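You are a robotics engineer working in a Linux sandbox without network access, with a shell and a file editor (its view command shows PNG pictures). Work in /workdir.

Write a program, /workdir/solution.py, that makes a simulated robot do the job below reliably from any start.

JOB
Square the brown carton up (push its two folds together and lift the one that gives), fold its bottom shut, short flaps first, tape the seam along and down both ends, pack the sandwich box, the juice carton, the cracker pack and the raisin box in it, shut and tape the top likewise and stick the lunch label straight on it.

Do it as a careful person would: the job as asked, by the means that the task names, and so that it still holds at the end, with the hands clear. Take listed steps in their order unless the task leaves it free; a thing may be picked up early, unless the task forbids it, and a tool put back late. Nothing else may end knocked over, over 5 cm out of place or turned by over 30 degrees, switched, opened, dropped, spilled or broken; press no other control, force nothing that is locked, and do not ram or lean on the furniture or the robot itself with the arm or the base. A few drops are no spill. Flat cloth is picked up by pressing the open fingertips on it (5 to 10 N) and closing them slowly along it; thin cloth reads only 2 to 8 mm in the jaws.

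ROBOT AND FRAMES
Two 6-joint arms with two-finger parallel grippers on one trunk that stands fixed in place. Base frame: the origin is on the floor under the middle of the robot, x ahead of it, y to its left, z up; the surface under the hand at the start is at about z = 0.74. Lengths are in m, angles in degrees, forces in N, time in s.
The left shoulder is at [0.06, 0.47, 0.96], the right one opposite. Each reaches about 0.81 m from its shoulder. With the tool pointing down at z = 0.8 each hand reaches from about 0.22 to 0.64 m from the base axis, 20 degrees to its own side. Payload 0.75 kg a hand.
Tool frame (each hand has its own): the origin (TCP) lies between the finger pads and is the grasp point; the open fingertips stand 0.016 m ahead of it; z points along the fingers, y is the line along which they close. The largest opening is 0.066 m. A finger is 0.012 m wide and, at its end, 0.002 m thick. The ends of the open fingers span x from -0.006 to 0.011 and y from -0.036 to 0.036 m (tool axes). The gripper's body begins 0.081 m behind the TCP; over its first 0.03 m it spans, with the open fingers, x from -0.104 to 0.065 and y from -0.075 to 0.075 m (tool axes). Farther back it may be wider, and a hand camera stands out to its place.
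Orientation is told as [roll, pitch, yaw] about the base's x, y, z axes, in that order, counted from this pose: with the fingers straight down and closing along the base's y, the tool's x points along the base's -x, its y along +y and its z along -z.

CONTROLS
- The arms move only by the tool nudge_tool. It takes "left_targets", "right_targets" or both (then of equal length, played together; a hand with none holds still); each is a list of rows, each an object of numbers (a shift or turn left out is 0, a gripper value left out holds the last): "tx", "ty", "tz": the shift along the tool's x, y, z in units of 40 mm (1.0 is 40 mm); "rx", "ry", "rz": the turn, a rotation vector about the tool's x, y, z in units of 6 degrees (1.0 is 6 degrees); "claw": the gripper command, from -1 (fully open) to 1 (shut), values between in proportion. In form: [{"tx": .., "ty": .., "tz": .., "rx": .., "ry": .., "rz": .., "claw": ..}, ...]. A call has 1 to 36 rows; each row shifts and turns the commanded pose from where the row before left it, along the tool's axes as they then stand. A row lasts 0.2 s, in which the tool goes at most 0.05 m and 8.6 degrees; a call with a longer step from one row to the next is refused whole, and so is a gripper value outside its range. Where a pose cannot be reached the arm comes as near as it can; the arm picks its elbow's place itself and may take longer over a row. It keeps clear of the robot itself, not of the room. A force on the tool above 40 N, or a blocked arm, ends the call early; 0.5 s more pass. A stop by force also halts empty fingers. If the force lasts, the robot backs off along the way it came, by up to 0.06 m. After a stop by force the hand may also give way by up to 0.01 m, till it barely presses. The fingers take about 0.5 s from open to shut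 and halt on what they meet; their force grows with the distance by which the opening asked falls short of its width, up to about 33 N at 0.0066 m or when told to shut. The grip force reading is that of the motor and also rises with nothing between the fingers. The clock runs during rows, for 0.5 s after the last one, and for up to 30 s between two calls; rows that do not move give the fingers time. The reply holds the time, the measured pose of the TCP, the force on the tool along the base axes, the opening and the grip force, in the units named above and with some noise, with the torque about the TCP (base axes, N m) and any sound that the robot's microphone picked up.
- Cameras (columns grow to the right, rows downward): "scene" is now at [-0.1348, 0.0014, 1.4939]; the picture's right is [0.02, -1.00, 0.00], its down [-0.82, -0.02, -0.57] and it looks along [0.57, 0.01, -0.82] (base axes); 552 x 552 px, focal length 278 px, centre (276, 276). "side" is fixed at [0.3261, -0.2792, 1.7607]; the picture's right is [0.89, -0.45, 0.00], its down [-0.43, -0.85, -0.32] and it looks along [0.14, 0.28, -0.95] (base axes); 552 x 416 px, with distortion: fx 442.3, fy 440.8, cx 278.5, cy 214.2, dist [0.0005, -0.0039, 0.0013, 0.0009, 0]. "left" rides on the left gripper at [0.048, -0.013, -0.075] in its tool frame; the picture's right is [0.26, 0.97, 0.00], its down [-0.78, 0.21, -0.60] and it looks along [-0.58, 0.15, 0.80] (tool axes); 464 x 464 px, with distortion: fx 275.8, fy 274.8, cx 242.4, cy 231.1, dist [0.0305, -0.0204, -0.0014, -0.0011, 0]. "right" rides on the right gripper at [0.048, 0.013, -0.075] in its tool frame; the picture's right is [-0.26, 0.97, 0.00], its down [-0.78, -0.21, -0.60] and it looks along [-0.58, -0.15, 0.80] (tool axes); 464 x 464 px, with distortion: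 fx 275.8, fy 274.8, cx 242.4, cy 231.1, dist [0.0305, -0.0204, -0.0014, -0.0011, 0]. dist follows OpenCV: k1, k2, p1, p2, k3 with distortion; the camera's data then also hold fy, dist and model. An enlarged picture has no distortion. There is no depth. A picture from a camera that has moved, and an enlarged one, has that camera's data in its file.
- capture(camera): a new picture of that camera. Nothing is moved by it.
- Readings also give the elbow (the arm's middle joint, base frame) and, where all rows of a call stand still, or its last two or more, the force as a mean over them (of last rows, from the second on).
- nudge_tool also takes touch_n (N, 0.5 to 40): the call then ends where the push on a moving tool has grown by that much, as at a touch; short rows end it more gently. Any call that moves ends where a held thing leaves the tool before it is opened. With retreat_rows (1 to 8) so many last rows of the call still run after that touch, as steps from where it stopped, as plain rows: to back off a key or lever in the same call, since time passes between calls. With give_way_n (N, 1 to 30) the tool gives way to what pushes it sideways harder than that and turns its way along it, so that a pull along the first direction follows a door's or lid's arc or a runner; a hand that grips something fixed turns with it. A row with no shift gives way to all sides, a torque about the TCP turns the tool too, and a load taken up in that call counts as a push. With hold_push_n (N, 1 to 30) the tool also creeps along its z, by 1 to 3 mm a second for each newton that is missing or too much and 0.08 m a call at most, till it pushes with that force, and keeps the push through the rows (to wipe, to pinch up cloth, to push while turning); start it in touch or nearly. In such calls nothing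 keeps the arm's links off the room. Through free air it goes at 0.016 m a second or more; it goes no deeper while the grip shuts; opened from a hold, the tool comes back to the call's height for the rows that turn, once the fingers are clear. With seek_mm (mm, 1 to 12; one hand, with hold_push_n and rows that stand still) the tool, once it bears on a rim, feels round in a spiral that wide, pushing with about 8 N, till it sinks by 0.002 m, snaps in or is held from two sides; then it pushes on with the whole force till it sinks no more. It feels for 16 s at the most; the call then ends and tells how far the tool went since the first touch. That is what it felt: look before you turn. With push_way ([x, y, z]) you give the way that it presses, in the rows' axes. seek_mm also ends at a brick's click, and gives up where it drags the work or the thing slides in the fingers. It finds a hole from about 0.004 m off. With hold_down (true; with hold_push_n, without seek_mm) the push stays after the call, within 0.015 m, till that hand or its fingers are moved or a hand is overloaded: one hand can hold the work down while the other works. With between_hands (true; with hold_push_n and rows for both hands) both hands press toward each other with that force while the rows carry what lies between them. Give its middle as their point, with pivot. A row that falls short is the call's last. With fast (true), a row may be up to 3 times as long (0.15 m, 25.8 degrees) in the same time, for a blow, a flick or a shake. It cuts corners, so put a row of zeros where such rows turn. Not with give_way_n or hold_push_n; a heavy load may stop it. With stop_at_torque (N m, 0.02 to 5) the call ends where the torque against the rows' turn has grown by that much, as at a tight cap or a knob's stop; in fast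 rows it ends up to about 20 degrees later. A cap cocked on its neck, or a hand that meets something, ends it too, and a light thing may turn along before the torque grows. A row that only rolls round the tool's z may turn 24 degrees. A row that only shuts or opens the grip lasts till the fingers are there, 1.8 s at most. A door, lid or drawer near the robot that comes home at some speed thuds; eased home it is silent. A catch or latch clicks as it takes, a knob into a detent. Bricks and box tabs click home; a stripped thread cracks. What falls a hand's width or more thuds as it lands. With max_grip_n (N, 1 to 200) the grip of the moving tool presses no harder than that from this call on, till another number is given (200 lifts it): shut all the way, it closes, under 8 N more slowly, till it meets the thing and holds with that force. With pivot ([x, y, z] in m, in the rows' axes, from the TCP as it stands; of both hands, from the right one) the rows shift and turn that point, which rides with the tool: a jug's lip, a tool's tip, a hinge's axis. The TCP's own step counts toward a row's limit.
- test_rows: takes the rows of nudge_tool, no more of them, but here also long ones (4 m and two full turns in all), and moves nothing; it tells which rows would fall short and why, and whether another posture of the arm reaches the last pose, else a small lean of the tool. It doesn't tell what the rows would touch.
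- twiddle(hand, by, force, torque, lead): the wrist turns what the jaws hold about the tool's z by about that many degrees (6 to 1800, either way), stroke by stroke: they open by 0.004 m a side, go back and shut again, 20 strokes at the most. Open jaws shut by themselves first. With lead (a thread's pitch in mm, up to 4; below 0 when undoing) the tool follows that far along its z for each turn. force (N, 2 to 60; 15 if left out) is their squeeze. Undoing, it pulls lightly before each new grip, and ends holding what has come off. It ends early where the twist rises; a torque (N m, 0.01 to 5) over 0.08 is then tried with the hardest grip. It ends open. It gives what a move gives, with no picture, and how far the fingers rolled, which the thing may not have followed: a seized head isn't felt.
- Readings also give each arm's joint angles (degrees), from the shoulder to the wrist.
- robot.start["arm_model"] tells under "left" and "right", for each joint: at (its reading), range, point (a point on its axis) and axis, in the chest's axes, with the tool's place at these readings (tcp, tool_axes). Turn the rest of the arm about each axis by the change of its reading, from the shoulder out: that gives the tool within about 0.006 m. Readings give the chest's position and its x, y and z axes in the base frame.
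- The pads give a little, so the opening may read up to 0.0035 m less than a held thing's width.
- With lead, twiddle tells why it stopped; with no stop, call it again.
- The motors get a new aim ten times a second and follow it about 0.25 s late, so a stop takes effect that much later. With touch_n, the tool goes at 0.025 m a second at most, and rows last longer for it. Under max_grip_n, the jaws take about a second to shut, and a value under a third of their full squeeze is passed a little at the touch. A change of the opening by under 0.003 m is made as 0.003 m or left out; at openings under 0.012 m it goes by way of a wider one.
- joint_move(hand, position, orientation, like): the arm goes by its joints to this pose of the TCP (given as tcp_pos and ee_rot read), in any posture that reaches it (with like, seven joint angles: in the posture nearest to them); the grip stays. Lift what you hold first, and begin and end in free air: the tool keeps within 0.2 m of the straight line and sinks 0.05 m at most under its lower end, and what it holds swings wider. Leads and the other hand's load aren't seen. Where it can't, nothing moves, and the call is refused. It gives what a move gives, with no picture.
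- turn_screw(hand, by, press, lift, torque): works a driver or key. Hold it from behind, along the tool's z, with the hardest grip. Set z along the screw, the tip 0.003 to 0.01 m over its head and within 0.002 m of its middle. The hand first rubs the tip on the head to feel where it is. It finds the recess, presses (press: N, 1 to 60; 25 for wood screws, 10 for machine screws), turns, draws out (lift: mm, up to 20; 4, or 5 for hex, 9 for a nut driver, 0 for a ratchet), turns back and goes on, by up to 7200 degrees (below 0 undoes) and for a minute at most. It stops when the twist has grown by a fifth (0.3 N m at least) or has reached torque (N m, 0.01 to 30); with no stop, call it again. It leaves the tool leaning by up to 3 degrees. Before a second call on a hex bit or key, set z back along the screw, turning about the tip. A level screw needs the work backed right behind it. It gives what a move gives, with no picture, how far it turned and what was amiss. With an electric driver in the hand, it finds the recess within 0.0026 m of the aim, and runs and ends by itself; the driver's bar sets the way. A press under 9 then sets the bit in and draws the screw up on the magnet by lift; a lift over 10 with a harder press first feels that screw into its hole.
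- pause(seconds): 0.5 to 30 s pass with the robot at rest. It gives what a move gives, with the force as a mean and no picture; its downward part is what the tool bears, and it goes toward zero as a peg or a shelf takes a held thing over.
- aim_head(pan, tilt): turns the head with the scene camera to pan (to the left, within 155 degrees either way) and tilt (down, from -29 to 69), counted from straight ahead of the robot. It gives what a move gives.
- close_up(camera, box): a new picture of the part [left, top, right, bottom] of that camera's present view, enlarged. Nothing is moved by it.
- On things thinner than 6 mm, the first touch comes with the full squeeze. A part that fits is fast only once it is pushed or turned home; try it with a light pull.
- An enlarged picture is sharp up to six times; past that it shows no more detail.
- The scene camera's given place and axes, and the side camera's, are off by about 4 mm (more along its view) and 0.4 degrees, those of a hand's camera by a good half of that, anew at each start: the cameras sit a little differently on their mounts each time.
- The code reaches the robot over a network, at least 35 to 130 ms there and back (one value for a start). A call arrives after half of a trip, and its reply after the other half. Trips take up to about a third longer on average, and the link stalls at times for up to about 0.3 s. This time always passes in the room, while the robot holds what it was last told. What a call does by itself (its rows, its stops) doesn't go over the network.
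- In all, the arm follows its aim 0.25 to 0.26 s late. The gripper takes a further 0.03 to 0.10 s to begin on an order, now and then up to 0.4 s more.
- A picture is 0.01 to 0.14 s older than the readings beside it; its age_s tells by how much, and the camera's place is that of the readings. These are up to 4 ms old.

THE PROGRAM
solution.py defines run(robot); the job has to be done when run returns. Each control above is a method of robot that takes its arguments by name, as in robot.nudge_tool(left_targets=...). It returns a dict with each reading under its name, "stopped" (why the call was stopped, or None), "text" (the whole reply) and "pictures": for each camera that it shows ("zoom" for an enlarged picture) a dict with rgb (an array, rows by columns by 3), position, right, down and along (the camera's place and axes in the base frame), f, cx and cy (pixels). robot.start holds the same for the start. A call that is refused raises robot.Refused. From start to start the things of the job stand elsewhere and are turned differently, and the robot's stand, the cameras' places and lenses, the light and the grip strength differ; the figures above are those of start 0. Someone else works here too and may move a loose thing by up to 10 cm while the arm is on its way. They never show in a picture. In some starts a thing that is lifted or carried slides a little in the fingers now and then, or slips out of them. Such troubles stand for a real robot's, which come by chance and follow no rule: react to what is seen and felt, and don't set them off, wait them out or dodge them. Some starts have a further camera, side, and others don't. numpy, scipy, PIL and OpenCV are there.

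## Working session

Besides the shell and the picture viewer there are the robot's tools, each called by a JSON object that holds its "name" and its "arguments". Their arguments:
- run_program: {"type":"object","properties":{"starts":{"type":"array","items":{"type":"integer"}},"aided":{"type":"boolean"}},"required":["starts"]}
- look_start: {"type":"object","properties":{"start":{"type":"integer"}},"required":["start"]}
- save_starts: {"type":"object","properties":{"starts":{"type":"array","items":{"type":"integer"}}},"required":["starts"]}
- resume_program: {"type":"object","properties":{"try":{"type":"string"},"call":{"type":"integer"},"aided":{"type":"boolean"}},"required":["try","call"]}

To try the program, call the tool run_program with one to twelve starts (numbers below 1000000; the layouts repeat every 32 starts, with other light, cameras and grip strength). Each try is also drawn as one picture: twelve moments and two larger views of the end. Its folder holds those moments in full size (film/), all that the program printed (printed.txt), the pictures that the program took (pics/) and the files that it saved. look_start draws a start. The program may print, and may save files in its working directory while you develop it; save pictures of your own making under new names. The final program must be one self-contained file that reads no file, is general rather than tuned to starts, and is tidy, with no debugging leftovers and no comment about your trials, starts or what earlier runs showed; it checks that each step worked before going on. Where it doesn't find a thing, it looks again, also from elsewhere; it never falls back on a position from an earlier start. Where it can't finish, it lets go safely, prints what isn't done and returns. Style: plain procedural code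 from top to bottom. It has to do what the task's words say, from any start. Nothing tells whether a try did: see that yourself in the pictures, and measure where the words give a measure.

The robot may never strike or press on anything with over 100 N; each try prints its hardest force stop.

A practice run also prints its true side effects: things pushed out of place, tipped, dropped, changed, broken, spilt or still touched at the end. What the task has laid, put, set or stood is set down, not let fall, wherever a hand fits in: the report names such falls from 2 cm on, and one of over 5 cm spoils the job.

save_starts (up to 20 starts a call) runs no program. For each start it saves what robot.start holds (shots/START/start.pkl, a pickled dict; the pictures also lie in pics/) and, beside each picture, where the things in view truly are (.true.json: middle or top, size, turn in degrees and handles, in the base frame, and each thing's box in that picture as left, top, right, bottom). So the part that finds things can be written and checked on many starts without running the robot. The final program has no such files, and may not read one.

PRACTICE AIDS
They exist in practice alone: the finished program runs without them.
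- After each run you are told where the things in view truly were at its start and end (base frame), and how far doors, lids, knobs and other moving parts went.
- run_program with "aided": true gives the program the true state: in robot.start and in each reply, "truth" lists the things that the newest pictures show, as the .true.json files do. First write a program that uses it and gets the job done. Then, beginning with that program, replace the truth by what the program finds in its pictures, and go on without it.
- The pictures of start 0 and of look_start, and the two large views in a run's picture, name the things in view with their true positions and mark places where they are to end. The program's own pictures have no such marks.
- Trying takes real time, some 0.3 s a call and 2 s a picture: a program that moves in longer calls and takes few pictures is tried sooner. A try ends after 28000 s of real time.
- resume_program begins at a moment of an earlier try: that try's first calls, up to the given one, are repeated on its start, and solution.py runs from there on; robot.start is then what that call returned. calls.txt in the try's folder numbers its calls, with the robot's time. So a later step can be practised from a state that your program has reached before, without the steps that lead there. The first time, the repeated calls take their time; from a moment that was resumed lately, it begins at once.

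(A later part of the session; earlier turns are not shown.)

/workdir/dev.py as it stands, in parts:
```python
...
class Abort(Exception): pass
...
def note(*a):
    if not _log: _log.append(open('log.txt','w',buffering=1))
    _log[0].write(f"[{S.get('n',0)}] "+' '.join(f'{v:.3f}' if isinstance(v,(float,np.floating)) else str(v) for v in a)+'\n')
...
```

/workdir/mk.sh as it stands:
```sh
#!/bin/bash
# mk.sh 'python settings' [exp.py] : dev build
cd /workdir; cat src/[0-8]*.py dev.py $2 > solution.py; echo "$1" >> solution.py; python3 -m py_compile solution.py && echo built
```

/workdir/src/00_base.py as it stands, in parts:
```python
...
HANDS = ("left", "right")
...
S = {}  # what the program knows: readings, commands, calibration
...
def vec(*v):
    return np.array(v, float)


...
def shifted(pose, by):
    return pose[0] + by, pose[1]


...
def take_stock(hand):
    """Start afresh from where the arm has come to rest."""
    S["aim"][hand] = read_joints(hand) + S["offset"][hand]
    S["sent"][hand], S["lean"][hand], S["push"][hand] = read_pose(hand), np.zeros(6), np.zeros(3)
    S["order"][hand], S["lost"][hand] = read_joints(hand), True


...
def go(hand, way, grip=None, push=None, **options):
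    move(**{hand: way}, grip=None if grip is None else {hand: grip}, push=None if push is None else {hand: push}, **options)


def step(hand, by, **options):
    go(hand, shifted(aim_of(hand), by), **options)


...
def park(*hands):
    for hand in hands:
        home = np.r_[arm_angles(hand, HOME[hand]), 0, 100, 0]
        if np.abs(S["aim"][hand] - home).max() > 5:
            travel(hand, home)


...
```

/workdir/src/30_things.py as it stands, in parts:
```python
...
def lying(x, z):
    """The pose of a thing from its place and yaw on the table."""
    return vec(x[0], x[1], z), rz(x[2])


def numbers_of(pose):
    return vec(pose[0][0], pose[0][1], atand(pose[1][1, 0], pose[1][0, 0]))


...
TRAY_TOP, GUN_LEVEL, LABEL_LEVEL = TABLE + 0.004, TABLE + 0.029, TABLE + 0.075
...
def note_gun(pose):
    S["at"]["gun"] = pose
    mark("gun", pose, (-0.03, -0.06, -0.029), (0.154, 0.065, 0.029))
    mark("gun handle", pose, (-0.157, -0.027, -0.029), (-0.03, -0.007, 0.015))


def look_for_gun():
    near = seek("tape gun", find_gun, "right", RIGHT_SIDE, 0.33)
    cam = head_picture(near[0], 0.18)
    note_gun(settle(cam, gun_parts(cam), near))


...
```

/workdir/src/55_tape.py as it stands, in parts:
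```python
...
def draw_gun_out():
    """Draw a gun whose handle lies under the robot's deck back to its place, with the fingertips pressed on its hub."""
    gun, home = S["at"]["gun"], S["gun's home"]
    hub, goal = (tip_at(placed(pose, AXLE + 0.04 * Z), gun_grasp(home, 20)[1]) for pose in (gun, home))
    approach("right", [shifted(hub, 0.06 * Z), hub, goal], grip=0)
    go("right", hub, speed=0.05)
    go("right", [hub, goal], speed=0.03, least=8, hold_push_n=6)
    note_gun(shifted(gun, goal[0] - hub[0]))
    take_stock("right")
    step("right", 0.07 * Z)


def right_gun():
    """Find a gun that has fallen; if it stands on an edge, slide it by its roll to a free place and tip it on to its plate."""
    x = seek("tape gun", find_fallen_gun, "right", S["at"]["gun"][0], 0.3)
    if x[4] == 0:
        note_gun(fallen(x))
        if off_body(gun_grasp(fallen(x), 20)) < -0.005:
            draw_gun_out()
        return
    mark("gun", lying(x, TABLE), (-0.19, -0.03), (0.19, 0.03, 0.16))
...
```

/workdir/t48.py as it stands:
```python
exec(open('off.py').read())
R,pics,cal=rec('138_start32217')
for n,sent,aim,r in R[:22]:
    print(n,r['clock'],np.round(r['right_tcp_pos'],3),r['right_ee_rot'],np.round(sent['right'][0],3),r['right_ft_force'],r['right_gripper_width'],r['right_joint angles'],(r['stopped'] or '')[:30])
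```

{"name": "resume_program", "arguments": {"try": "134_start32217", "call": 178, "aided": true}}

```text
start 32217: the program ran to its end; ended at 667 s after 173 calls; force stops 0; side effects: lunch tape gun is still touched; picture: runs/138_start32217/film.png
truly, at the start (base frame, m): brown carton middle [0.381, 0.02, 0.742], turned -123.0 degrees; sandwich box middle [0.349, 0.23, 0.764], turned 169.0 degrees; brown carton inside top [0.344, 0.044, 0.818], turned -123.0 degrees; juice carton middle [0.364, 0.306, 0.763], turned 169.0 degrees; cracker pack middle [0.377, 0.378, 0.758], turned 169.0 degrees; raisin box middle [0.39, 0.447, 0.755], turned 169.0 degrees; lunch label middle [0.437, -0.301, 0.815], turned -121.0 degrees; lunch tray middle [0.369, 0.336, 0.745], turned 169.0 degrees; brown carton back bottom flap middle [0.225, -0.057, 0.751], turned to 0.0 degrees (shut 90.0, open 0.0); brown carton back wall middle [0.299, -0.105, 0.751], turned to 178.0 degrees (shut 90.0, open 0.0); brown carton front bottom flap middle [0.307, 0.069, 0.742], turned to 0.0 degrees (shut 90.0, open 0.0); brown carton left bottom flap middle [0.327, 0.092, 0.748], turned to 0.0 degrees (shut 90.0, open 0.0); brown carton left wall middle [0.398, 0.045, 0.748], turned to 2.0 degrees (shut 90.0, open 0.0); teal t-shirt middle [0.658, 0.459, 0.788], its own corners (two of the hem, then the upper outer ends) [[0.666, 0.365, 0.748], [0.639, 0.469, 0.746], [0.787, 0.378, 0.756], [0.598, 0.39, 0.745]], the middle of its top edge [0.69, 0.569, 0.749], 12% lying open; brown carton back top flap middle [0.374, -0.154, 0.751], turned to 0.0 degrees (shut 90.0, open 0.0); brown carton front top flap middle [0.456, -0.029, 0.742], turned to 0.0 degrees (shut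 90.0, open 0.0)
truly, at the end (base frame, m): brown carton middle [0.285, -0.154, 0.866], turned -28.0 degrees; sandwich box middle [0.349, 0.23, 0.764], turned 169.0 degrees; brown carton inside top [0.321, -0.086, 0.911], turned -28.0 degrees; juice carton middle [0.364, 0.306, 0.763], turned 169.0 degrees; cracker pack middle [0.377, 0.378, 0.758], turned 169.0 degrees; raisin box middle [0.39, 0.447, 0.755], turned 169.0 degrees; lunch label middle [0.437, -0.301, 0.815], turned -122.0 degrees; red tape gun middle [0.322, -0.417, 0.973], turned -75.0 degrees; brown carton front bottom flap middle [0.299, -0.127, 0.94], turned to 52.3 degrees (shut 90.0, open 0.0); brown carton right bottom flap middle [0.385, -0.118, 0.914], turned to 88.8 degrees (shut 90.0, open 0.0); label feeder middle [0.459, -0.315, 0.777], turned -122.0 degrees; brown carton right wall middle [0.418, -0.137, 0.866], turned to 87.4 degrees (shut 90.0, open 0.0); brown carton front top flap middle [0.286, -0.153, 0.778], turned to 1.5 degrees (shut 90.0, open 0.0); brown carton left bottom flap middle [0.262, -0.057, 0.914], turned to 88.8 degrees (shut 90.0, open 0.0); brown carton back bottom flap middle [0.348, -0.048, 0.94], turned to 52.8 degrees (shut 90.0, open 0.0); brown carton right top flap middle [0.418, -0.137, 0.782], turned to -0.1 degrees (shut 90.0, open 0.0)
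truly, parts that move: brown carton back bottom flap turns from 90 (shut) to 0 (open) degrees: 0 at the start, 0 to 52.8 on the way, 52.8 at the end; brown carton back wall turns from 90 (shut) to 0 (open) degrees: 178 at the start, 178 to 178 on the way, 178 at the end; brown carton front bottom flap turns from 90 (shut) to 0 (open) degrees: 0 at the start, 0 to 52.3 on the way, 52.3 at the end; brown carton left bottom flap turns from 90 (shut) to 0 (open) degrees: 0 at the start, 0 to 88.8 on the way, 88.8 at the end; brown carton left wall turns from 90 (shut) to 0 (open) degrees: 2 at the start, 2 to 87.4 on the way, 87.4 at the end; brown carton back top flap turns from 90 (shut) to 0 (open) degrees: 0 at the start, 0 to 0 on the way, 0 at the end; brown carton front top flap turns from 90 (shut) to 0 (open) degrees: 0 at the start, 0 to 1.5 on the way, 1.5 at the end; brown carton right bottom flap turns from 90 (shut) to 0 (open) degrees: 88.8 at the start, 88.8 to 88.8 on the way, 88.8 at the end
Starting the step anew, since a move was cut short (out of reach).
Starting the step anew, since a move was cut short (out of reach).
Starting the step anew, since a move was cut short (out of reach).
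Starting the step anew, since a move was cut short (out of reach).
Starting the step anew, since a move was cut short (out of reach).
Starting the step anew, since a move was cut short (out of reach).
```

```bash
cd /workdir && cp old/final_4.py solution.py; cut -c1-220 runs/138_start32217/log.txt | head -40; sed -i 's/137_start/138_start/; s/R\[:14\]/R[:22]/' t48.py; python3 t48.py | cut -c1-140
```

```text
[180] at [  0.262  -0.373 -84.875]
[187] == 6 tape_seam bottom up t=401 cpu=1
[188] fallen [  0.248  -0.403 -88.      0.      0.   ] 6617 [  0.249  -0.403 -88.      0.      0.   ] 6576 [   0.117   -0.415 -180.     -24.25    90.   ] 2045 [   0.084   -0.435 -150.      15.      90.   ] 2252 [  0.186 
[195] seen bottom up [ 0.329 -0.089] [-28   3  88  88  53  53] 0.000 | m[ 0.324 -0.087  0.866] y-28.0 t90 bbf=53 fbf=52 ftf=2 lbf=89 rbf=89 rw=87
[195] here 1.856
[200] gun 20 [-1.125  1.5    0.   ] 0.820
[201] right hand out of reach, approached as far as the arm can: row 2 (row 2: the arm would meet the robot's body; short by 0.003 m and 0.0 degrees)
[201] TROUBLE a move was cut short (out of reach)
[210] fallen [  0.254  -0.404 -86.      0.      0.   ] 6930 [  0.255  -0.404 -85.      0.      0.   ] 7047 [  0.191  -0.323 130.    -23.125  90.   ] 1946 [   0.089   -0.434 -151.      15.      90.   ] 1981 [  0.2   -0.41
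[217] seen bottom up [ 0.329 -0.089] [-28   3  88  88  53  53] 0.000 | m[ 0.324 -0.087  0.866] y-28.0 t90 bbf=53 fbf=52 ftf=2 lbf=89 rbf=89 rw=87
[217] here 1.966
[221] right hand out of reach, approached as far as the arm can: row 2 (row 2: the arm would meet the robot's body; short by 0.01 m and 0.0 degrees)
[221] TROUBLE a move was cut short (out of reach)
[230] fallen [  0.259  -0.406 -82.      0.      0.   ] 7234 [  0.259  -0.406 -82.      0.      0.   ] 7211 [  0.176  -0.324 139.    -28.75   90.   ] 2136 [   0.188   -0.446 -122.      15.      90.   ] 1906 [  0.207  -0.4
[237] seen bottom up [ 0.329 -0.089] [-28   4  89  88  53  53] 0.000 | m[ 0.324 -0.087  0.866] y-28.0 t90 bbf=53 fbf=52 ftf=2 lbf=89 rbf=89 rw=87
[237] here 1.856
[241] right hand out of reach, approached as far as the arm can: row 2 (row 2: the arm would meet the robot's body; short by 0.013 m and 0.0 degrees)
[241] TROUBLE a move was cut short (out of reach)
[250] fallen [  0.259  -0.407 -82.      0.      0.   ] 7167 [  0.258  -0.407 -82.      0.      0.   ] 7131 [  0.178  -0.323 138.    -29.875  90.   ] 2152 [   0.188   -0.447 -121.      15.      90.   ] 1897 [  0.207  -0.4
[257] seen bottom up [ 0.329 -0.089] [-28   3  89  88  53  53] 0.000 | m[ 0.324 -0.087  0.866] y-28.0 t90 bbf=53 fbf=52 ftf=2 lbf=89 rbf=89 rw=87
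[257] here 1.966
[261] right hand out of reach, approached as far as the arm can: row 2 (row 2: the arm would meet the robot's body; short by 0.004 m and 0.0 degrees)
[261] TROUBLE a move was cut short (out of reach)
[270] fallen [  0.261  -0.407 -81.      0.      0.   ] 7333 [  0.263  -0.407 -80.      0.      0.   ] 7310 [   0.182   -0.455 -152.     -22.      90.   ] 2040 [   0.188   -0.445 -123.      15.      90.   ] 2037 [  0.21  
[277] seen bottom up [ 0.329 -0.089] [-28   3  89  88  53  53] 0.010 | m[ 0.324 -0.087  0.866] y-28.0 t90 bbf=53 fbf=52 ftf=2 lbf=89 rbf=89 rw=87
[277] here 1.966
[281] right hand out of reach, approached as far as the arm can: row 1 (row 1: the arm would meet the robot's body; short by 0.004 m and 0.0 degrees)
[281] TROUBLE a move was cut short (out of reach)
[290] fallen [  0.261  -0.407 -80.      0.      0.   ] 7165 [  0.26   -0.407 -81.      0.      0.   ] 7196 [  0.18  -0.33 139.   -26.5   90.  ] 2116 [   0.19    -0.447 -121.      15.      90.   ] 1995 [  0.207  -0.413 -7
[297] seen bottom up [ 0.329 -0.089] [-28   4  89  88  53  53] 0.000 | m[ 0.324 -0.087  0.866] y-28.0 t90 bbf=53 fbf=52 ftf=2 lbf=89 rbf=89 rw=87
[297] here 1.856
[301] right hand out of reach, approached as far as the arm can: row 1 (row 1: the arm would meet the robot's body; short by 0.006 m and 0.0 degrees)
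[301] TROUBLE a move was cut short (out of reach)
[310] fallen [  0.258  -0.408 -81.      0.      0.   ] 6814 [  0.259  -0.408 -80.      0.      0.   ] 6759 [  0.177  -0.323 138.    -29.875  90.   ] 2084 [   0.094   -0.437 -146.      19.5     90.   ] 1945 [  0.206  -0.4
[317] seen bottom up [ 0.329 -0.089] [-28   4  89  88  53  53] 0.000 | m[ 0.324 -0.087  0.866] y-28.0 t90 bbf=53 fbf=52 ftf=2 lbf=89 rbf=89 rw=87
[317] here 1.856
[322] gun 20 [-1.5    2.062  0.   ] 0.841
[325] gun width 0.030
[334] gun 4 [-1.688  2.25   0.   ] 0.979
[337] gun width 0.022
181 386.8 [ 0.191 -0.43   1.042] [-0.5, 8.2, 15.9] [ 0.191 -0.429  1.041] [0.1, -1.1, -3.4] 0.0 [17.6, -37.3, 0.0, 126.3, -0.3, 99.3, 1.6] 
182 389.9 [ 0.28  -0.404  0.879] [19.8, 0.9, 95.6] [ 0.193 -0.428  1.047] [-4.5, -0.4, 0.1] 0.0 [14.7, 1.2, 0.0, 128.5, 2.3, 70.0, -81.9] 
183 392.0 [ 0.278 -0.406  0.82 ] [19.9, 1.1, 95.5] [ 0.284 -0.403  0.881] [1.5, 0.7, 3.8] 0.0 [14.6, 10.0, 0.0, 132.2, 2.4, 57.5, -82.4] 
184 395.8 [ 0.242 -0.406  0.813] [18.0, 0.7, 95.5] [ 0.278 -0.405  0.82 ] [9.2, 1.2, 6.4] 0.0 [16.6, 5.5, 0.0, 140.9, 3.5, 51.5, -81.4] 
185 396.6 [ 0.243 -0.405  0.814] [17.9, 0.7, 95.5] [ 0.242 -0.406  0.813] [-0.2, 0.4, -6.1] 0.0 [16.6, 5.4, 0.0, 140.9, 3.5, 51.5, -81.5] 
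186 397.8 [ 0.243 -0.405  0.881] [17.7, 0.5, 95.7] [ 0.249 -0.403  0.819] [-1.1, 0.7, -4.9] 0.0 [16.7, -6.6, 0.0, 136.7, 3.0, 67.4, -80.6] 
187 401.2 [ 0.189 -0.43   1.039] [-0.8, 8.5, 16.0] [ 0.248 -0.404  0.889] [0.7, -0.2, -4.7] 0.0 [17.9, -37.4, 0.0, 126.9, -0.5, 99.0, 1.8] 
189 405.9 [ 0.252 -0.403  0.879] [19.8, 0.9, 93.7] [ 0.191 -0.43   1.046] [0.8, 0.6, 3.8] 0.0 [16.0, -3.4, 0.0, 134.1, 3.5, 68.9, -79.4] 
190 407.7 [ 0.251 -0.403  0.819] [19.8, 1.0, 93.9] [ 0.252 -0.403  0.879] [1.2, 0.3, 3.5] 0.0 [16.1, 6.7, 0.0, 137.7, 3.8, 55.2, -80.4] 
191 411.5 [ 0.276 -0.404  0.812] [19.8, 0.9, 94.2] [ 0.251 -0.403  0.82 ] [-6.1, -0.3, 1.5] 0.0 [14.6, 11.2, 0.0, 132.9, 3.2, 55.5, -81.8] 
192 412.2 [ 0.277 -0.404  0.812] [19.6, 0.9, 94.2] [ 0.276 -0.404  0.812] [1.2, 0.0, -4.0] 0.0 [14.5, 11.1, 0.0, 132.8, 3.2, 55.6, -81.8] 
193 413.4 [ 0.276 -0.404  0.88 ] [19.3, 0.7, 94.3] [ 0.283 -0.402  0.818] [0.6, 0.0, -4.8] 0.0 [14.6, 0.0, 0.0, 129.5, 2.8, 69.6, -81.1] 
194 416.5 [ 0.19  -0.43   1.041] [-0.7, 8.4, 15.8] [ 0.282 -0.403  0.888] [-0.4, -1.0, -4.2] 0.0 [17.9, -37.3, 0.0, 126.6, -0.4, 99.1, 2.0] 
198 420.9 [ 0.218 -0.324  0.858] [19.9, 1.1, 94.4] [ 0.191 -0.43   1.046] [-4.7, -3.2, 1.1] 0.0658 [34.5, 0.6, 0.0, 134.7, 10.0, 63.0, -65.7
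199 421.9 [ 0.218 -0.324  0.814] [19.6, 1.0, 94.5] [ 0.223 -0.32   0.86 ] [2.4, 0.7, 3.4] 0.0658 [34.5, 8.1, 0.0, 137.1, 11.0, 52.9, -68.0] 
201 423.0 [ 0.217 -0.325  0.811] [20.0, 0.9, 94.7] [ 0.218 -0.324  0.813] [-0.5, 0.3, 4.2] 0.0488 [34.4, 8.7, 0.0, 137.2, 11.3, 52.6, -68.5]
202 423.8 [ 0.217 -0.325  0.811] [20.0, 0.9, 94.7] [ 0.217 -0.325  0.811] [0.0, 0.6, 1.7] 0.0488 [34.4, 8.7, 0.0, 137.2, 11.3, 52.6, -68.5] 
203 425.1 [ 0.217 -0.325  0.811] [20.0, 0.9, 94.7] [ 0.217 -0.325  0.811] [-0.9, -0.7, 2.6] 0.0488 [34.4, 8.8, 0.0, 137.2, 11.3, 52.6, -68.5
204 426.9 [ 0.217 -0.325  0.811] [20.0, 0.9, 94.7] [ 0.217 -0.325  0.811] [0.0, 0.4, 2.4] 0.0488 [34.4, 8.8, 0.0, 137.2, 11.3, 52.6, -68.5] 
205 427.7 [ 0.217 -0.324  0.812] [19.9, 0.8, 94.7] [ 0.217 -0.325  0.811] [0.6, 0.5, -4.6] 0.0488 [34.4, 8.6, 0.0, 137.2, 11.3, 52.6, -68.5]
206 428.9 [ 0.218 -0.324  0.812] [19.8, 0.7, 94.7] [ 0.223 -0.32   0.817] [-1.6, -0.7, -4.3] 0.0638 [34.4, 8.5, 0.0, 137.1, 11.3, 52.6, -68.
207 430.6 [ 0.224 -0.324  0.879] [19.8, 0.9, 94.6] [ 0.223 -0.32   0.817] [-0.5, -0.1, -6.1] 0.0638 [33.8, -1.9, 0.0, 132.3, 9.4, 67.7, -65.
```

```bash
cd /workdir && sed -i 's/least=8, hold_push_n=6)/least=8, hold_push_n=15)/' src/55_tape.py && cat > exp.py <<'E'
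_b2=begin
def begin(robot):
    _b2(robot)
    for h in HANDS: take_stock(h)
    look_for_gun(); real=shifted(S["at"]["gun"],0.027*X); note('at',numbers_of(real))
    S["gun's home"]=lying(vec(0.222,-0.373,-83),GUN_LEVEL); draw_gun_out(); park('right')
    S["gun's home"]=real; note_gun(real)
    right_gun(); park('right'); right_gun(); raise Abort()
E
./mk.sh "WATCH=(); UNTIL=8; RESUME=('134_start32217',6)" exp.py
```

```text
built
```

{"name": "resume_program", "arguments": {"try": "134_start32217", "call": 178, "aided": true}}

```text
start 32217: the program ran to its end; ended at 394 s after 6 calls; force stops 1, the hardest at 51 N; side effects: lunch tape gun is still touched; picture: runs/139_start32217/film.png
truly, at the start (base frame, m): brown carton middle [0.381, 0.02, 0.742], turned -123.0 degrees; sandwich box middle [0.349, 0.23, 0.764], turned 169.0 degrees; brown carton inside top [0.344, 0.044, 0.818], turned -123.0 degrees; juice carton middle [0.364, 0.306, 0.763], turned 169.0 degrees; cracker pack middle [0.377, 0.378, 0.758], turned 169.0 degrees; raisin box middle [0.39, 0.447, 0.755], turned 169.0 degrees; lunch label middle [0.437, -0.301, 0.815], turned -121.0 degrees; lunch tray middle [0.369, 0.336, 0.745], turned 169.0 degrees; brown carton back bottom flap middle [0.225, -0.057, 0.751], turned to 0.0 degrees (shut 90.0, open 0.0); brown carton back wall middle [0.299, -0.105, 0.751], turned to 178.0 degrees (shut 90.0, open 0.0); brown carton front bottom flap middle [0.307, 0.069, 0.742], turned to 0.0 degrees (shut 90.0, open 0.0); brown carton left bottom flap middle [0.327, 0.092, 0.748], turned to 0.0 degrees (shut 90.0, open 0.0); brown carton left wall middle [0.398, 0.045, 0.748], turned to 2.0 degrees (shut 90.0,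 open 0.0); teal t-shirt middle [0.658, 0.459, 0.788], its own corners (two of the hem, then the upper outer ends) [[0.666, 0.365, 0.748], [0.639, 0.469, 0.746], [0.787, 0.378, 0.756], [0.598, 0.39, 0.745]], the middle of its top edge [0.69, 0.569, 0.749], 12% lying open; brown carton back top flap middle [0.374, -0.154, 0.751], turned to 0.0 degrees (shut 90.0, open 0.0); brown carton front top flap middle [0.456, -0.029, 0.742], turned to 0.0 degrees (shut 90.0, open 0.0)
truly, at the end (base frame, m): brown carton middle [0.285, -0.154, 0.866], turned -28.0 degrees; sandwich box middle [0.349, 0.23, 0.764], turned 169.0 degrees; brown carton inside top [0.321, -0.086, 0.911], turned -28.0 degrees; juice carton middle [0.364, 0.306, 0.763], turned 169.0 degrees; cracker pack middle [0.377, 0.378, 0.758], turned 169.0 degrees; raisin box middle [0.39, 0.447, 0.755], turned 169.0 degrees; lunch label middle [0.437, -0.301, 0.815], turned -121.0 degrees; red tape gun middle [0.258, -0.367, 0.769], turned -85.0 degrees; label feeder middle [0.459, -0.315, 0.777], turned -121.0 degrees; brown carton front top flap middle [0.286, -0.153, 0.778], turned to 1.5 degrees (shut 90.0, open 0.0); cane basket middle [0.495, -0.528, 0.76], turned -90.0 degrees; red napkin middle [0.523, -0.545, 0.765], its own corners [[0.47, -0.453, 0.746], [0.47, -0.598, 0.747], [0.55, -0.637, 0.789], [0.584, -0.457, 0.746]], 35% lying open; brown carton right top flap middle [0.418, -0.137, 0.782], turned to -0.1 degrees (shut 90.0, open 0.0); brown carton front bottom flap middle [0.299, -0.127, 0.94], turned to 52.3 degrees (shut 90.0, open 0.0); brown carton right wall middle [0.418, -0.137, 0.866], turned to 87.4 degrees (shut 90.0, open 0.0); brown carton right bottom flap middle [0.385,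 -0.118, 0.914], turned to 88.8 degrees (shut 90.0, open 0.0)
truly, parts that move: brown carton back bottom flap turns from 90 (shut) to 0 (open) degrees: 0 at the start, 0 to 52.8 on the way, 52.8 at the end; brown carton back wall turns from 90 (shut) to 0 (open) degrees: 178 at the start, 178 to 178 on the way, 178 at the end; brown carton front bottom flap turns from 90 (shut) to 0 (open) degrees: 0 at the start, 0 to 52.3 on the way, 52.3 at the end; brown carton left bottom flap turns from 90 (shut) to 0 (open) degrees: 0 at the start, 0 to 88.8 on the way, 88.8 at the end; brown carton left wall turns from 90 (shut) to 0 (open) degrees: 2 at the start, 2 to 2 on the way, 2 at the end; brown carton back top flap turns from 90 (shut) to 0 (open) degrees: 0 at the start, 0 to 0 on the way, 0 at the end; brown carton front top flap turns from 90 (shut) to 0 (open) degrees: 0 at the start, 0 to 1.5 on the way, 1.5 at the end; brown carton right bottom flap turns from 90 (shut) to 0 (open) degrees: 88.8 at the start, 88.8 to 88.8 on the way, 88.8 at the end
```

```bash
cd /workdir && cp old/final_4.py solution.py; cut -c1-110 runs/139_start32217/log.txt | head -40; sed -i 's/138_start/139_start/' t48.py; python3 t48.py | cut -c1-110
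```

```text
[180] at [  0.289  -0.373 -84.875]
[184] STOP stopped in row 5 (right hand): the force on the tool passed its limit at 51 N (the readings are fro
[184]                                                  ~~~~~~~~~~~~^^
  File "solution.py", line 1919, in draw_gun_out
    go("right", [hub, goal], speed=0.03, least=8, hold_push_n=15)
    ~~^^^^^^^^^^^^^^^^^^^^^^^^^^^^^^^^^^^^^^^^^^^^^^^^^^^^^^^^^^^
  File "solution.py", line 364, in go
    move(**{hand: way}, grip=None if grip is None else {hand: grip}, push=None if push is None else {hand: pus
    ~~~~^^^^^^^^^^^^^^^^^^^^^^^^^^^^^^^^^^^^^^^^^^^^^^^^^^^^^^^^^^^^^^^^^^^^^^^^^^^^^^^^^^^^^^^^^^^^^^^^^^^^^^
  File "solution.py", line 335, in move
    play(orders, grip or {}, options)
    ~~~~^^^^^^^^^^^^^^^^^^^^^^^^^^^^^
  File "solution.py", line 350, in play
    raise stop(reply["stopped"] or "out of reach")
<run_path>.Trouble: a move was cut short (stopped in row 5 (right hand): the force on the tool passed its limi

[184] == end t=394 cpu=1
181 386.8 [ 0.191 -0.429  1.042] [-0.5, 8.3, 15.9] [ 0.191 -0.429  1.041] [1.1, 0.0, -3.5] 0.0 [17.7, -37.3, 0
182 389.9 [ 0.28  -0.404  0.88 ] [19.8, 1.1, 95.6] [ 0.193 -0.428  1.047] [-5.4, -0.6, 0.9] 0.0 [14.8, 1.2, 0.
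183 392.0 [ 0.278 -0.405  0.82 ] [19.8, 0.8, 95.6] [ 0.284 -0.403  0.881] [1.9, 0.9, 3.9] 0.0 [14.6, 10.0, 0.0
184 393.8 [ 0.274 -0.406  0.813] [19.9, 0.8, 95.5] [ 0.278 -0.405  0.82 ] [-2.5, -0.3, 7.2] 0.0 [14.6, 10.8, 0
```

```bash
cd /workdir && python3 - <<'E'
p='src/55_tape.py'; s=open(p).read()
old=s[s.index('    go("right", [hub, goal], speed=0.03, least=8'):s.index('def right_gun():')]
new='''    go("right", hub, least=8, hold_push_n=4)
    take_stock("right")
    step("right", 0 * Z, push=-16 * Z, least=3)
    step("right", goal[0] - hub[0], speed=0.03)
    note_gun(shifted(gun, goal[0] - hub[0]))
    step("right", 0.07 * Z, push=0 * Z)


'''
open(p,'w').write(s.replace(old,new))
E
./mk.sh "WATCH=(); UNTIL=8; RESUME=('134_start32217',6)" exp.py
```

```text
built
```

{"name": "resume_program", "arguments": {"try": "134_start32217", "call": 178, "aided": true}}

```text
start 32217: the program ran to its end; ended at 421 s after 21 calls; force stops 0; side effects: none; picture: runs/140_start32217/film.png
truly, at the start (base frame, m): brown carton middle [0.381, 0.02, 0.742], turned -123.0 degrees; sandwich box middle [0.349, 0.23, 0.764], turned 169.0 degrees; brown carton inside top [0.344, 0.044, 0.818], turned -123.0 degrees; juice carton middle [0.364, 0.306, 0.763], turned 169.0 degrees; cracker pack middle [0.377, 0.378, 0.758], turned 169.0 degrees; raisin box middle [0.39, 0.447, 0.755], turned 169.0 degrees; lunch label middle [0.437, -0.301, 0.815], turned -121.0 degrees; lunch tray middle [0.369, 0.336, 0.745], turned 169.0 degrees; brown carton back bottom flap middle [0.225, -0.057, 0.751], turned to 0.0 degrees (shut 90.0, open 0.0); brown carton back wall middle [0.299, -0.105, 0.751], turned to 178.0 degrees (shut 90.0, open 0.0);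 brown carton front bottom flap middle [0.307, 0.069, 0.742], turned to 0.0 degrees (shut 90.0, open 0.0); brown carton left bottom flap middle [0.327, 0.092, 0.748], turned to 0.0 degrees (shut 90.0, open 0.0); brown carton left wall middle [0.398, 0.045, 0.748], turned to 2.0 degrees (shut 90.0, open 0.0); teal t-shirt middle [0.658, 0.459, 0.788], its own corners (two of the hem, then the upper outer ends) [[0.666, 0.365, 0.748], [0.639, 0.469, 0.746], [0.787, 0.378, 0.756], [0.598, 0.39, 0.745]], the middle of its top edge [0.69, 0.569, 0.749], 12% lying open; brown carton back top flap middle [0.374, -0.154, 0.751], turned to 0.0 degrees (shut 90.0, open 0.0); brown carton front top flap middle [0.456, -0.029, 0.742], turned to 0.0 degrees (shut 90.0, open 0.0)
truly, at the end (base frame, m): brown carton middle [0.285, -0.154, 0.866], turned -28.0 degrees; sandwich box middle [0.349, 0.23, 0.764], turned 169.0 degrees; brown carton inside top [0.321, -0.086, 0.911], turned -28.0 degrees; juice carton middle [0.364, 0.306, 0.763], turned 169.0 degrees; cracker pack middle [0.377, 0.378, 0.758], turned 169.0 degrees; raisin box middle [0.39, 0.447, 0.755], turned 169.0 degrees; lunch label middle [0.437, -0.301, 0.815], turned -121.0 degrees; red tape gun middle [0.272, -0.368, 0.769], turned -83.0 degrees; brown carton front bottom flap middle [0.299, -0.127, 0.94], turned to 52.3 degrees (shut 90.0, open 0.0); lunch tray middle [0.369, 0.336, 0.745], turned 169.0 degrees; brown carton right bottom flap middle [0.385, -0.118, 0.914], turned to 88.8 degrees (shut 90.0, open 0.0); brown carton front top flap middle [0.286, -0.153, 0.778], turned to 1.5 degrees (shut 90.0, open 0.0); label feeder middle [0.459, -0.315, 0.777], turned -121.0 degrees; brown carton left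 bottom flap middle [0.262, -0.057, 0.914], turned to 88.8 degrees (shut 90.0, open 0.0); brown carton right wall middle [0.418, -0.137, 0.866], turned to 87.4 degrees (shut 90.0, open 0.0); brown carton back bottom flap middle [0.348, -0.048, 0.94], turned to 52.8 degrees (shut 90.0, open 0.0)
truly, parts that move: brown carton back bottom flap turns from 90 (shut) to 0 (open) degrees: 0 at the start, 0 to 52.8 on the way, 52.8 at the end; brown carton back wall turns from 90 (shut) to 0 (open) degrees: 178 at the start, 178 to 178 on the way, 178 at the end; brown carton front bottom flap turns from 90 (shut) to 0 (open) degrees: 0 at the start, 0 to 52.3 on the way, 52.3 at the end; brown carton left bottom flap turns from 90 (shut) to 0 (open) degrees: 0 at the start, 0 to 88.8 on the way, 88.8 at the end; brown carton left wall turns from 90 (shut) to 0 (open) degrees: 2 at the start, 2 to 2 on the way, 2 at the end; brown carton back top flap turns from 90 (shut) to 0 (open) degrees: 0 at the start, 0 to 0 on the way, 0 at the end; brown carton front top flap turns from 90 (shut) to 0 (open) degrees: 0 at the start, 0 to 1.5 on the way, 1.5 at the end; brown carton right bottom flap turns from 90 (shut) to 0 (open) degrees: 88.8 at the start, 88.8 to 88.8 on the way, 88.8 at the end
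```

```bash
cd /workdir && cp old/final_4.py solution.py; cut -c1-110 runs/140_start32217/log.txt | head -20; sed -i 's/139_start/140_start/' t48.py; python3 t48.py | cut -c1-110
```

```text
[180] at [  0.289  -0.374 -84.75 ]
[190] fallen [  0.237  -0.404 -88.      0.      0.   ] 5404 [   0.13    -0.516 -151.       0.       0.   ] 198
[199] fallen [  0.289  -0.405 -84.      0.      0.   ] 10314 [  0.289  -0.405 -84.      0.      0.   ] 10315 [
[199] abort
[199] == end t=420 cpu=3
181 386.8 [ 0.191 -0.43   1.042] [-0.5, 8.2, 15.9] [ 0.191 -0.429  1.041] [0.1, -1.1, -3.4] 0.0 [17.6, -37.3, 
182 389.9 [ 0.28  -0.405  0.879] [19.8, 1.0, 95.5] [ 0.193 -0.428  1.047] [-4.6, -0.4, 0.2] 0.0 [14.6, 1.2, 0.
183 392.0 [ 0.278 -0.406  0.82 ] [20.0, 0.9, 95.4] [ 0.285 -0.403  0.881] [1.6, 0.5, 3.8] 0.0 [14.4, 10.2, 0.0
184 394.2 [ 0.276 -0.407  0.813] [19.9, 0.9, 95.4] [ 0.279 -0.405  0.82 ] [4.0, -0.3, 12.6] 0.0 [14.4, 11.0, 0
185 395.0 [ 0.278 -0.406  0.814] [19.7, 0.8, 95.4] [ 0.276 -0.407  0.813] [-0.4, 0.3, -5.2] 0.0 [14.4, 10.9, 0
186 396.2 [ 0.277 -0.407  0.813] [19.8, 0.9, 95.4] [ 0.284 -0.404  0.82 ] [1.1, -0.4, 22.7] 0.0 [14.4, 11.1, 0
187 398.2 [ 0.24  -0.407  0.813] [19.2, 0.9, 95.4] [ 0.272 -0.408  0.809] [9.5, 0.3, 5.7] 0.0 [16.4, 6.1, 0.0,
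188 399.4 [ 0.239 -0.406  0.882] [19.5, 0.9, 95.4] [ 0.236 -0.406  0.814] [-0.4, -0.9, -4.9] 0.0 [16.8, -6.1, 
189 402.8 [ 0.191 -0.43   1.04 ] [-0.9, 8.6, 15.8] [ 0.243 -0.404  0.889] [1.6, 0.5, -4.7] 0.0 [17.6, -37.1, 0
191 407.4 [ 0.242 -0.404  0.88 ] [19.7, 1.0, 93.8] [ 0.191 -0.43   1.046] [1.6, -0.9, 3.5] 0.0 [16.6, -5.1, 0.
192 409.1 [ 0.242 -0.404  0.819] [19.7, 0.9, 93.7] [ 0.241 -0.403  0.879] [1.5, -0.1, 2.8] 0.0 [16.5, 5.3, 0.0
193 411.3 [ 0.239 -0.404  0.813] [19.6, 0.9, 93.7] [ 0.24  -0.404  0.819] [2.3, -1.9, 13.0] 0.0 [16.5, 6.3, 0.
194 412.1 [ 0.24  -0.404  0.813] [19.5, 0.8, 93.7] [ 0.239 -0.404  0.813] [-0.8, 0.3, -5.4] 0.0 [16.5, 6.2, 0.
195 413.3 [ 0.24  -0.404  0.813] [19.5, 0.9, 93.7] [ 0.247 -0.402  0.818] [5.5, 1.6, 17.1] 0.0 [16.5, 6.3, 0.0
196 416.1 [ 0.297 -0.404  0.814] [21.1, 1.1, 93.8] [ 0.235 -0.406  0.809] [-14.0, 0.1, 29.7] 0.0 [13.6, 14.3, 
197 417.2 [ 0.307 -0.404  0.882] [19.2, 0.8, 93.6] [ 0.305 -0.407  0.809] [-0.1, -0.8, -5.3] 0.0 [13.1, 4.7, 0
198 420.3 [ 0.191 -0.43   1.04 ] [-0.6, 8.6, 15.7] [ 0.311 -0.405  0.891] [1.3, -0.3, -4.3] 0.0 [17.6, -37.1, 
```

```bash
cd /workdir && sed -i 's/step("right", 0 \* Z, push=-16 \* Z, least=3)/step("right", 0 * Z, push=-14 * Z, least=3)/' src/55_tape.py && cp -r src old/src_ctx15b && python3 fin.py && cp solution.py old/final_5.py; grep -nE "\bTR\b|note\(|watch\(|wg\(|pickle|open\(|truth|TROUBLE|/workdir" solution.py; diff old/final_4.py solution.py
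```

```text
unused top: ['run']
undefined in views_of {'product'}
undefined in drag_flat {'product'}
undefined in make_room {'product'}
undefined in tipping_place {'product'}
undefined in gun_slide {'product'}
2411 lines; long: []
840a841
>     yield hand_picture(hand)
842,843c843,845
<         q = ease(hand, [looking_at(hand, point, heading(bearing(hand, point) + azimuth, tilt), distance, 0.33)])[0]
<         if q is not None and clearance(hand, q, obstacles(hand)) > 0.02:
---
>         pose = looking_at(hand, point, heading(bearing(hand, point) + azimuth, tilt), distance, 0.33)
>         q = ease(hand, [pose])[0]
>         if q is not None and clearance(hand, q, obstacles(hand)) > 0.02 and norm(pose[0] - shoulder(hand)) > 0.19:
1778c1780
<     gun = settle(cam, gun_parts(cam), S["at"]["gun"], (0.003, 0.003, 0))
---
>     gun = settle(cam, gun_parts(cam)[:2], S["at"]["gun"], (0.003, 0.003, 0))  # the roll is left out: it glares
1846,1849c1848,1851
<     for spin, tip in ((0, 0), (-22, 90), (15, 90), (49, 90), (187, 90)):
<         handle = placed(fallen(vec(0, 0, 0, spin, tip)), HANDLE[0].mean(0))
<         places = scattered(cam, red, vec(*S["at"]["gun"][0][:2], handle[2]), 0.28, 0.02)
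<         starts = [vec(*(p - rz(yaw) @ handle)[:2], yaw, spin, tip) for p in places for yaw in range(-180, 180, 15)]
---
>     for part, spin, tip in [(HUB, 0, 0), (HANDLE, 0, 0)] + [(HANDLE, spin, 90) for spin in (-22, 15, 49, 187)]:
>         middle = placed(fallen(vec(0, 0, 0, spin, tip)), part[0].mean(0))
>         places = scattered(cam, red, vec(*S["at"]["gun"][0][:2], middle[2]), 0.28, 0.02)
>         starts = [vec(*(p - rz(yaw) @ middle)[:2], yaw, spin, tip) for p in places for yaw in range(-180, 180, 15)]
1881a1884,1897
> def draw_gun_out():
>     """Draw a gun whose handle lies under the robot's deck back to its place, with the fingertips pressed on its hub."""
>     gun, home = S["at"]["gun"], S["gun's home"]
>     hub, goal = (tip_at(placed(pose, AXLE + 0.04 * Z), gun_grasp(home, 20)[1]) for pose in (gun, home))
>     approach("right", [shifted(hub, 0.06 * Z), hub, goal], grip=0)
>     go("right", hub, speed=0.05)
>     go("right", hub, least=8, hold_push_n=4)
>     take_stock("right")
>     step("right", 0 * Z, push=-14 * Z, least=3)
>     step("right", goal[0] - hub[0], speed=0.03)
>     note_gun(shifted(gun, goal[0] - hub[0]))
>     step("right", 0.07 * Z, push=0 * Z)
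> 
> 
1886a1903,1904
>         if off_body(gun_grasp(fallen(x), 20)) < -0.005:
>             draw_gun_out()
2021c2039,2040
<         return shifted(rolling(carton, hanging(droop_angle - lean / 20), along, height, lean), aside * w)
---
>         held = compose(hanging(droop_angle - lean / 20), (0.7 * max(slide[0], -0.015) * X, np.eye(3)))
>         return shifted(rolling(carton, held, along, height, lean), aside * w)
2025c2044,2045
<     if np.any(gun_slide()[1:] > (0.018, 0.01)):
---
>     slide = gun_slide()[1:]
>     if np.any(slide > (0.018, 0.01)):
2099a2120,2121
>         park("right")
>         look_for_gun()
```

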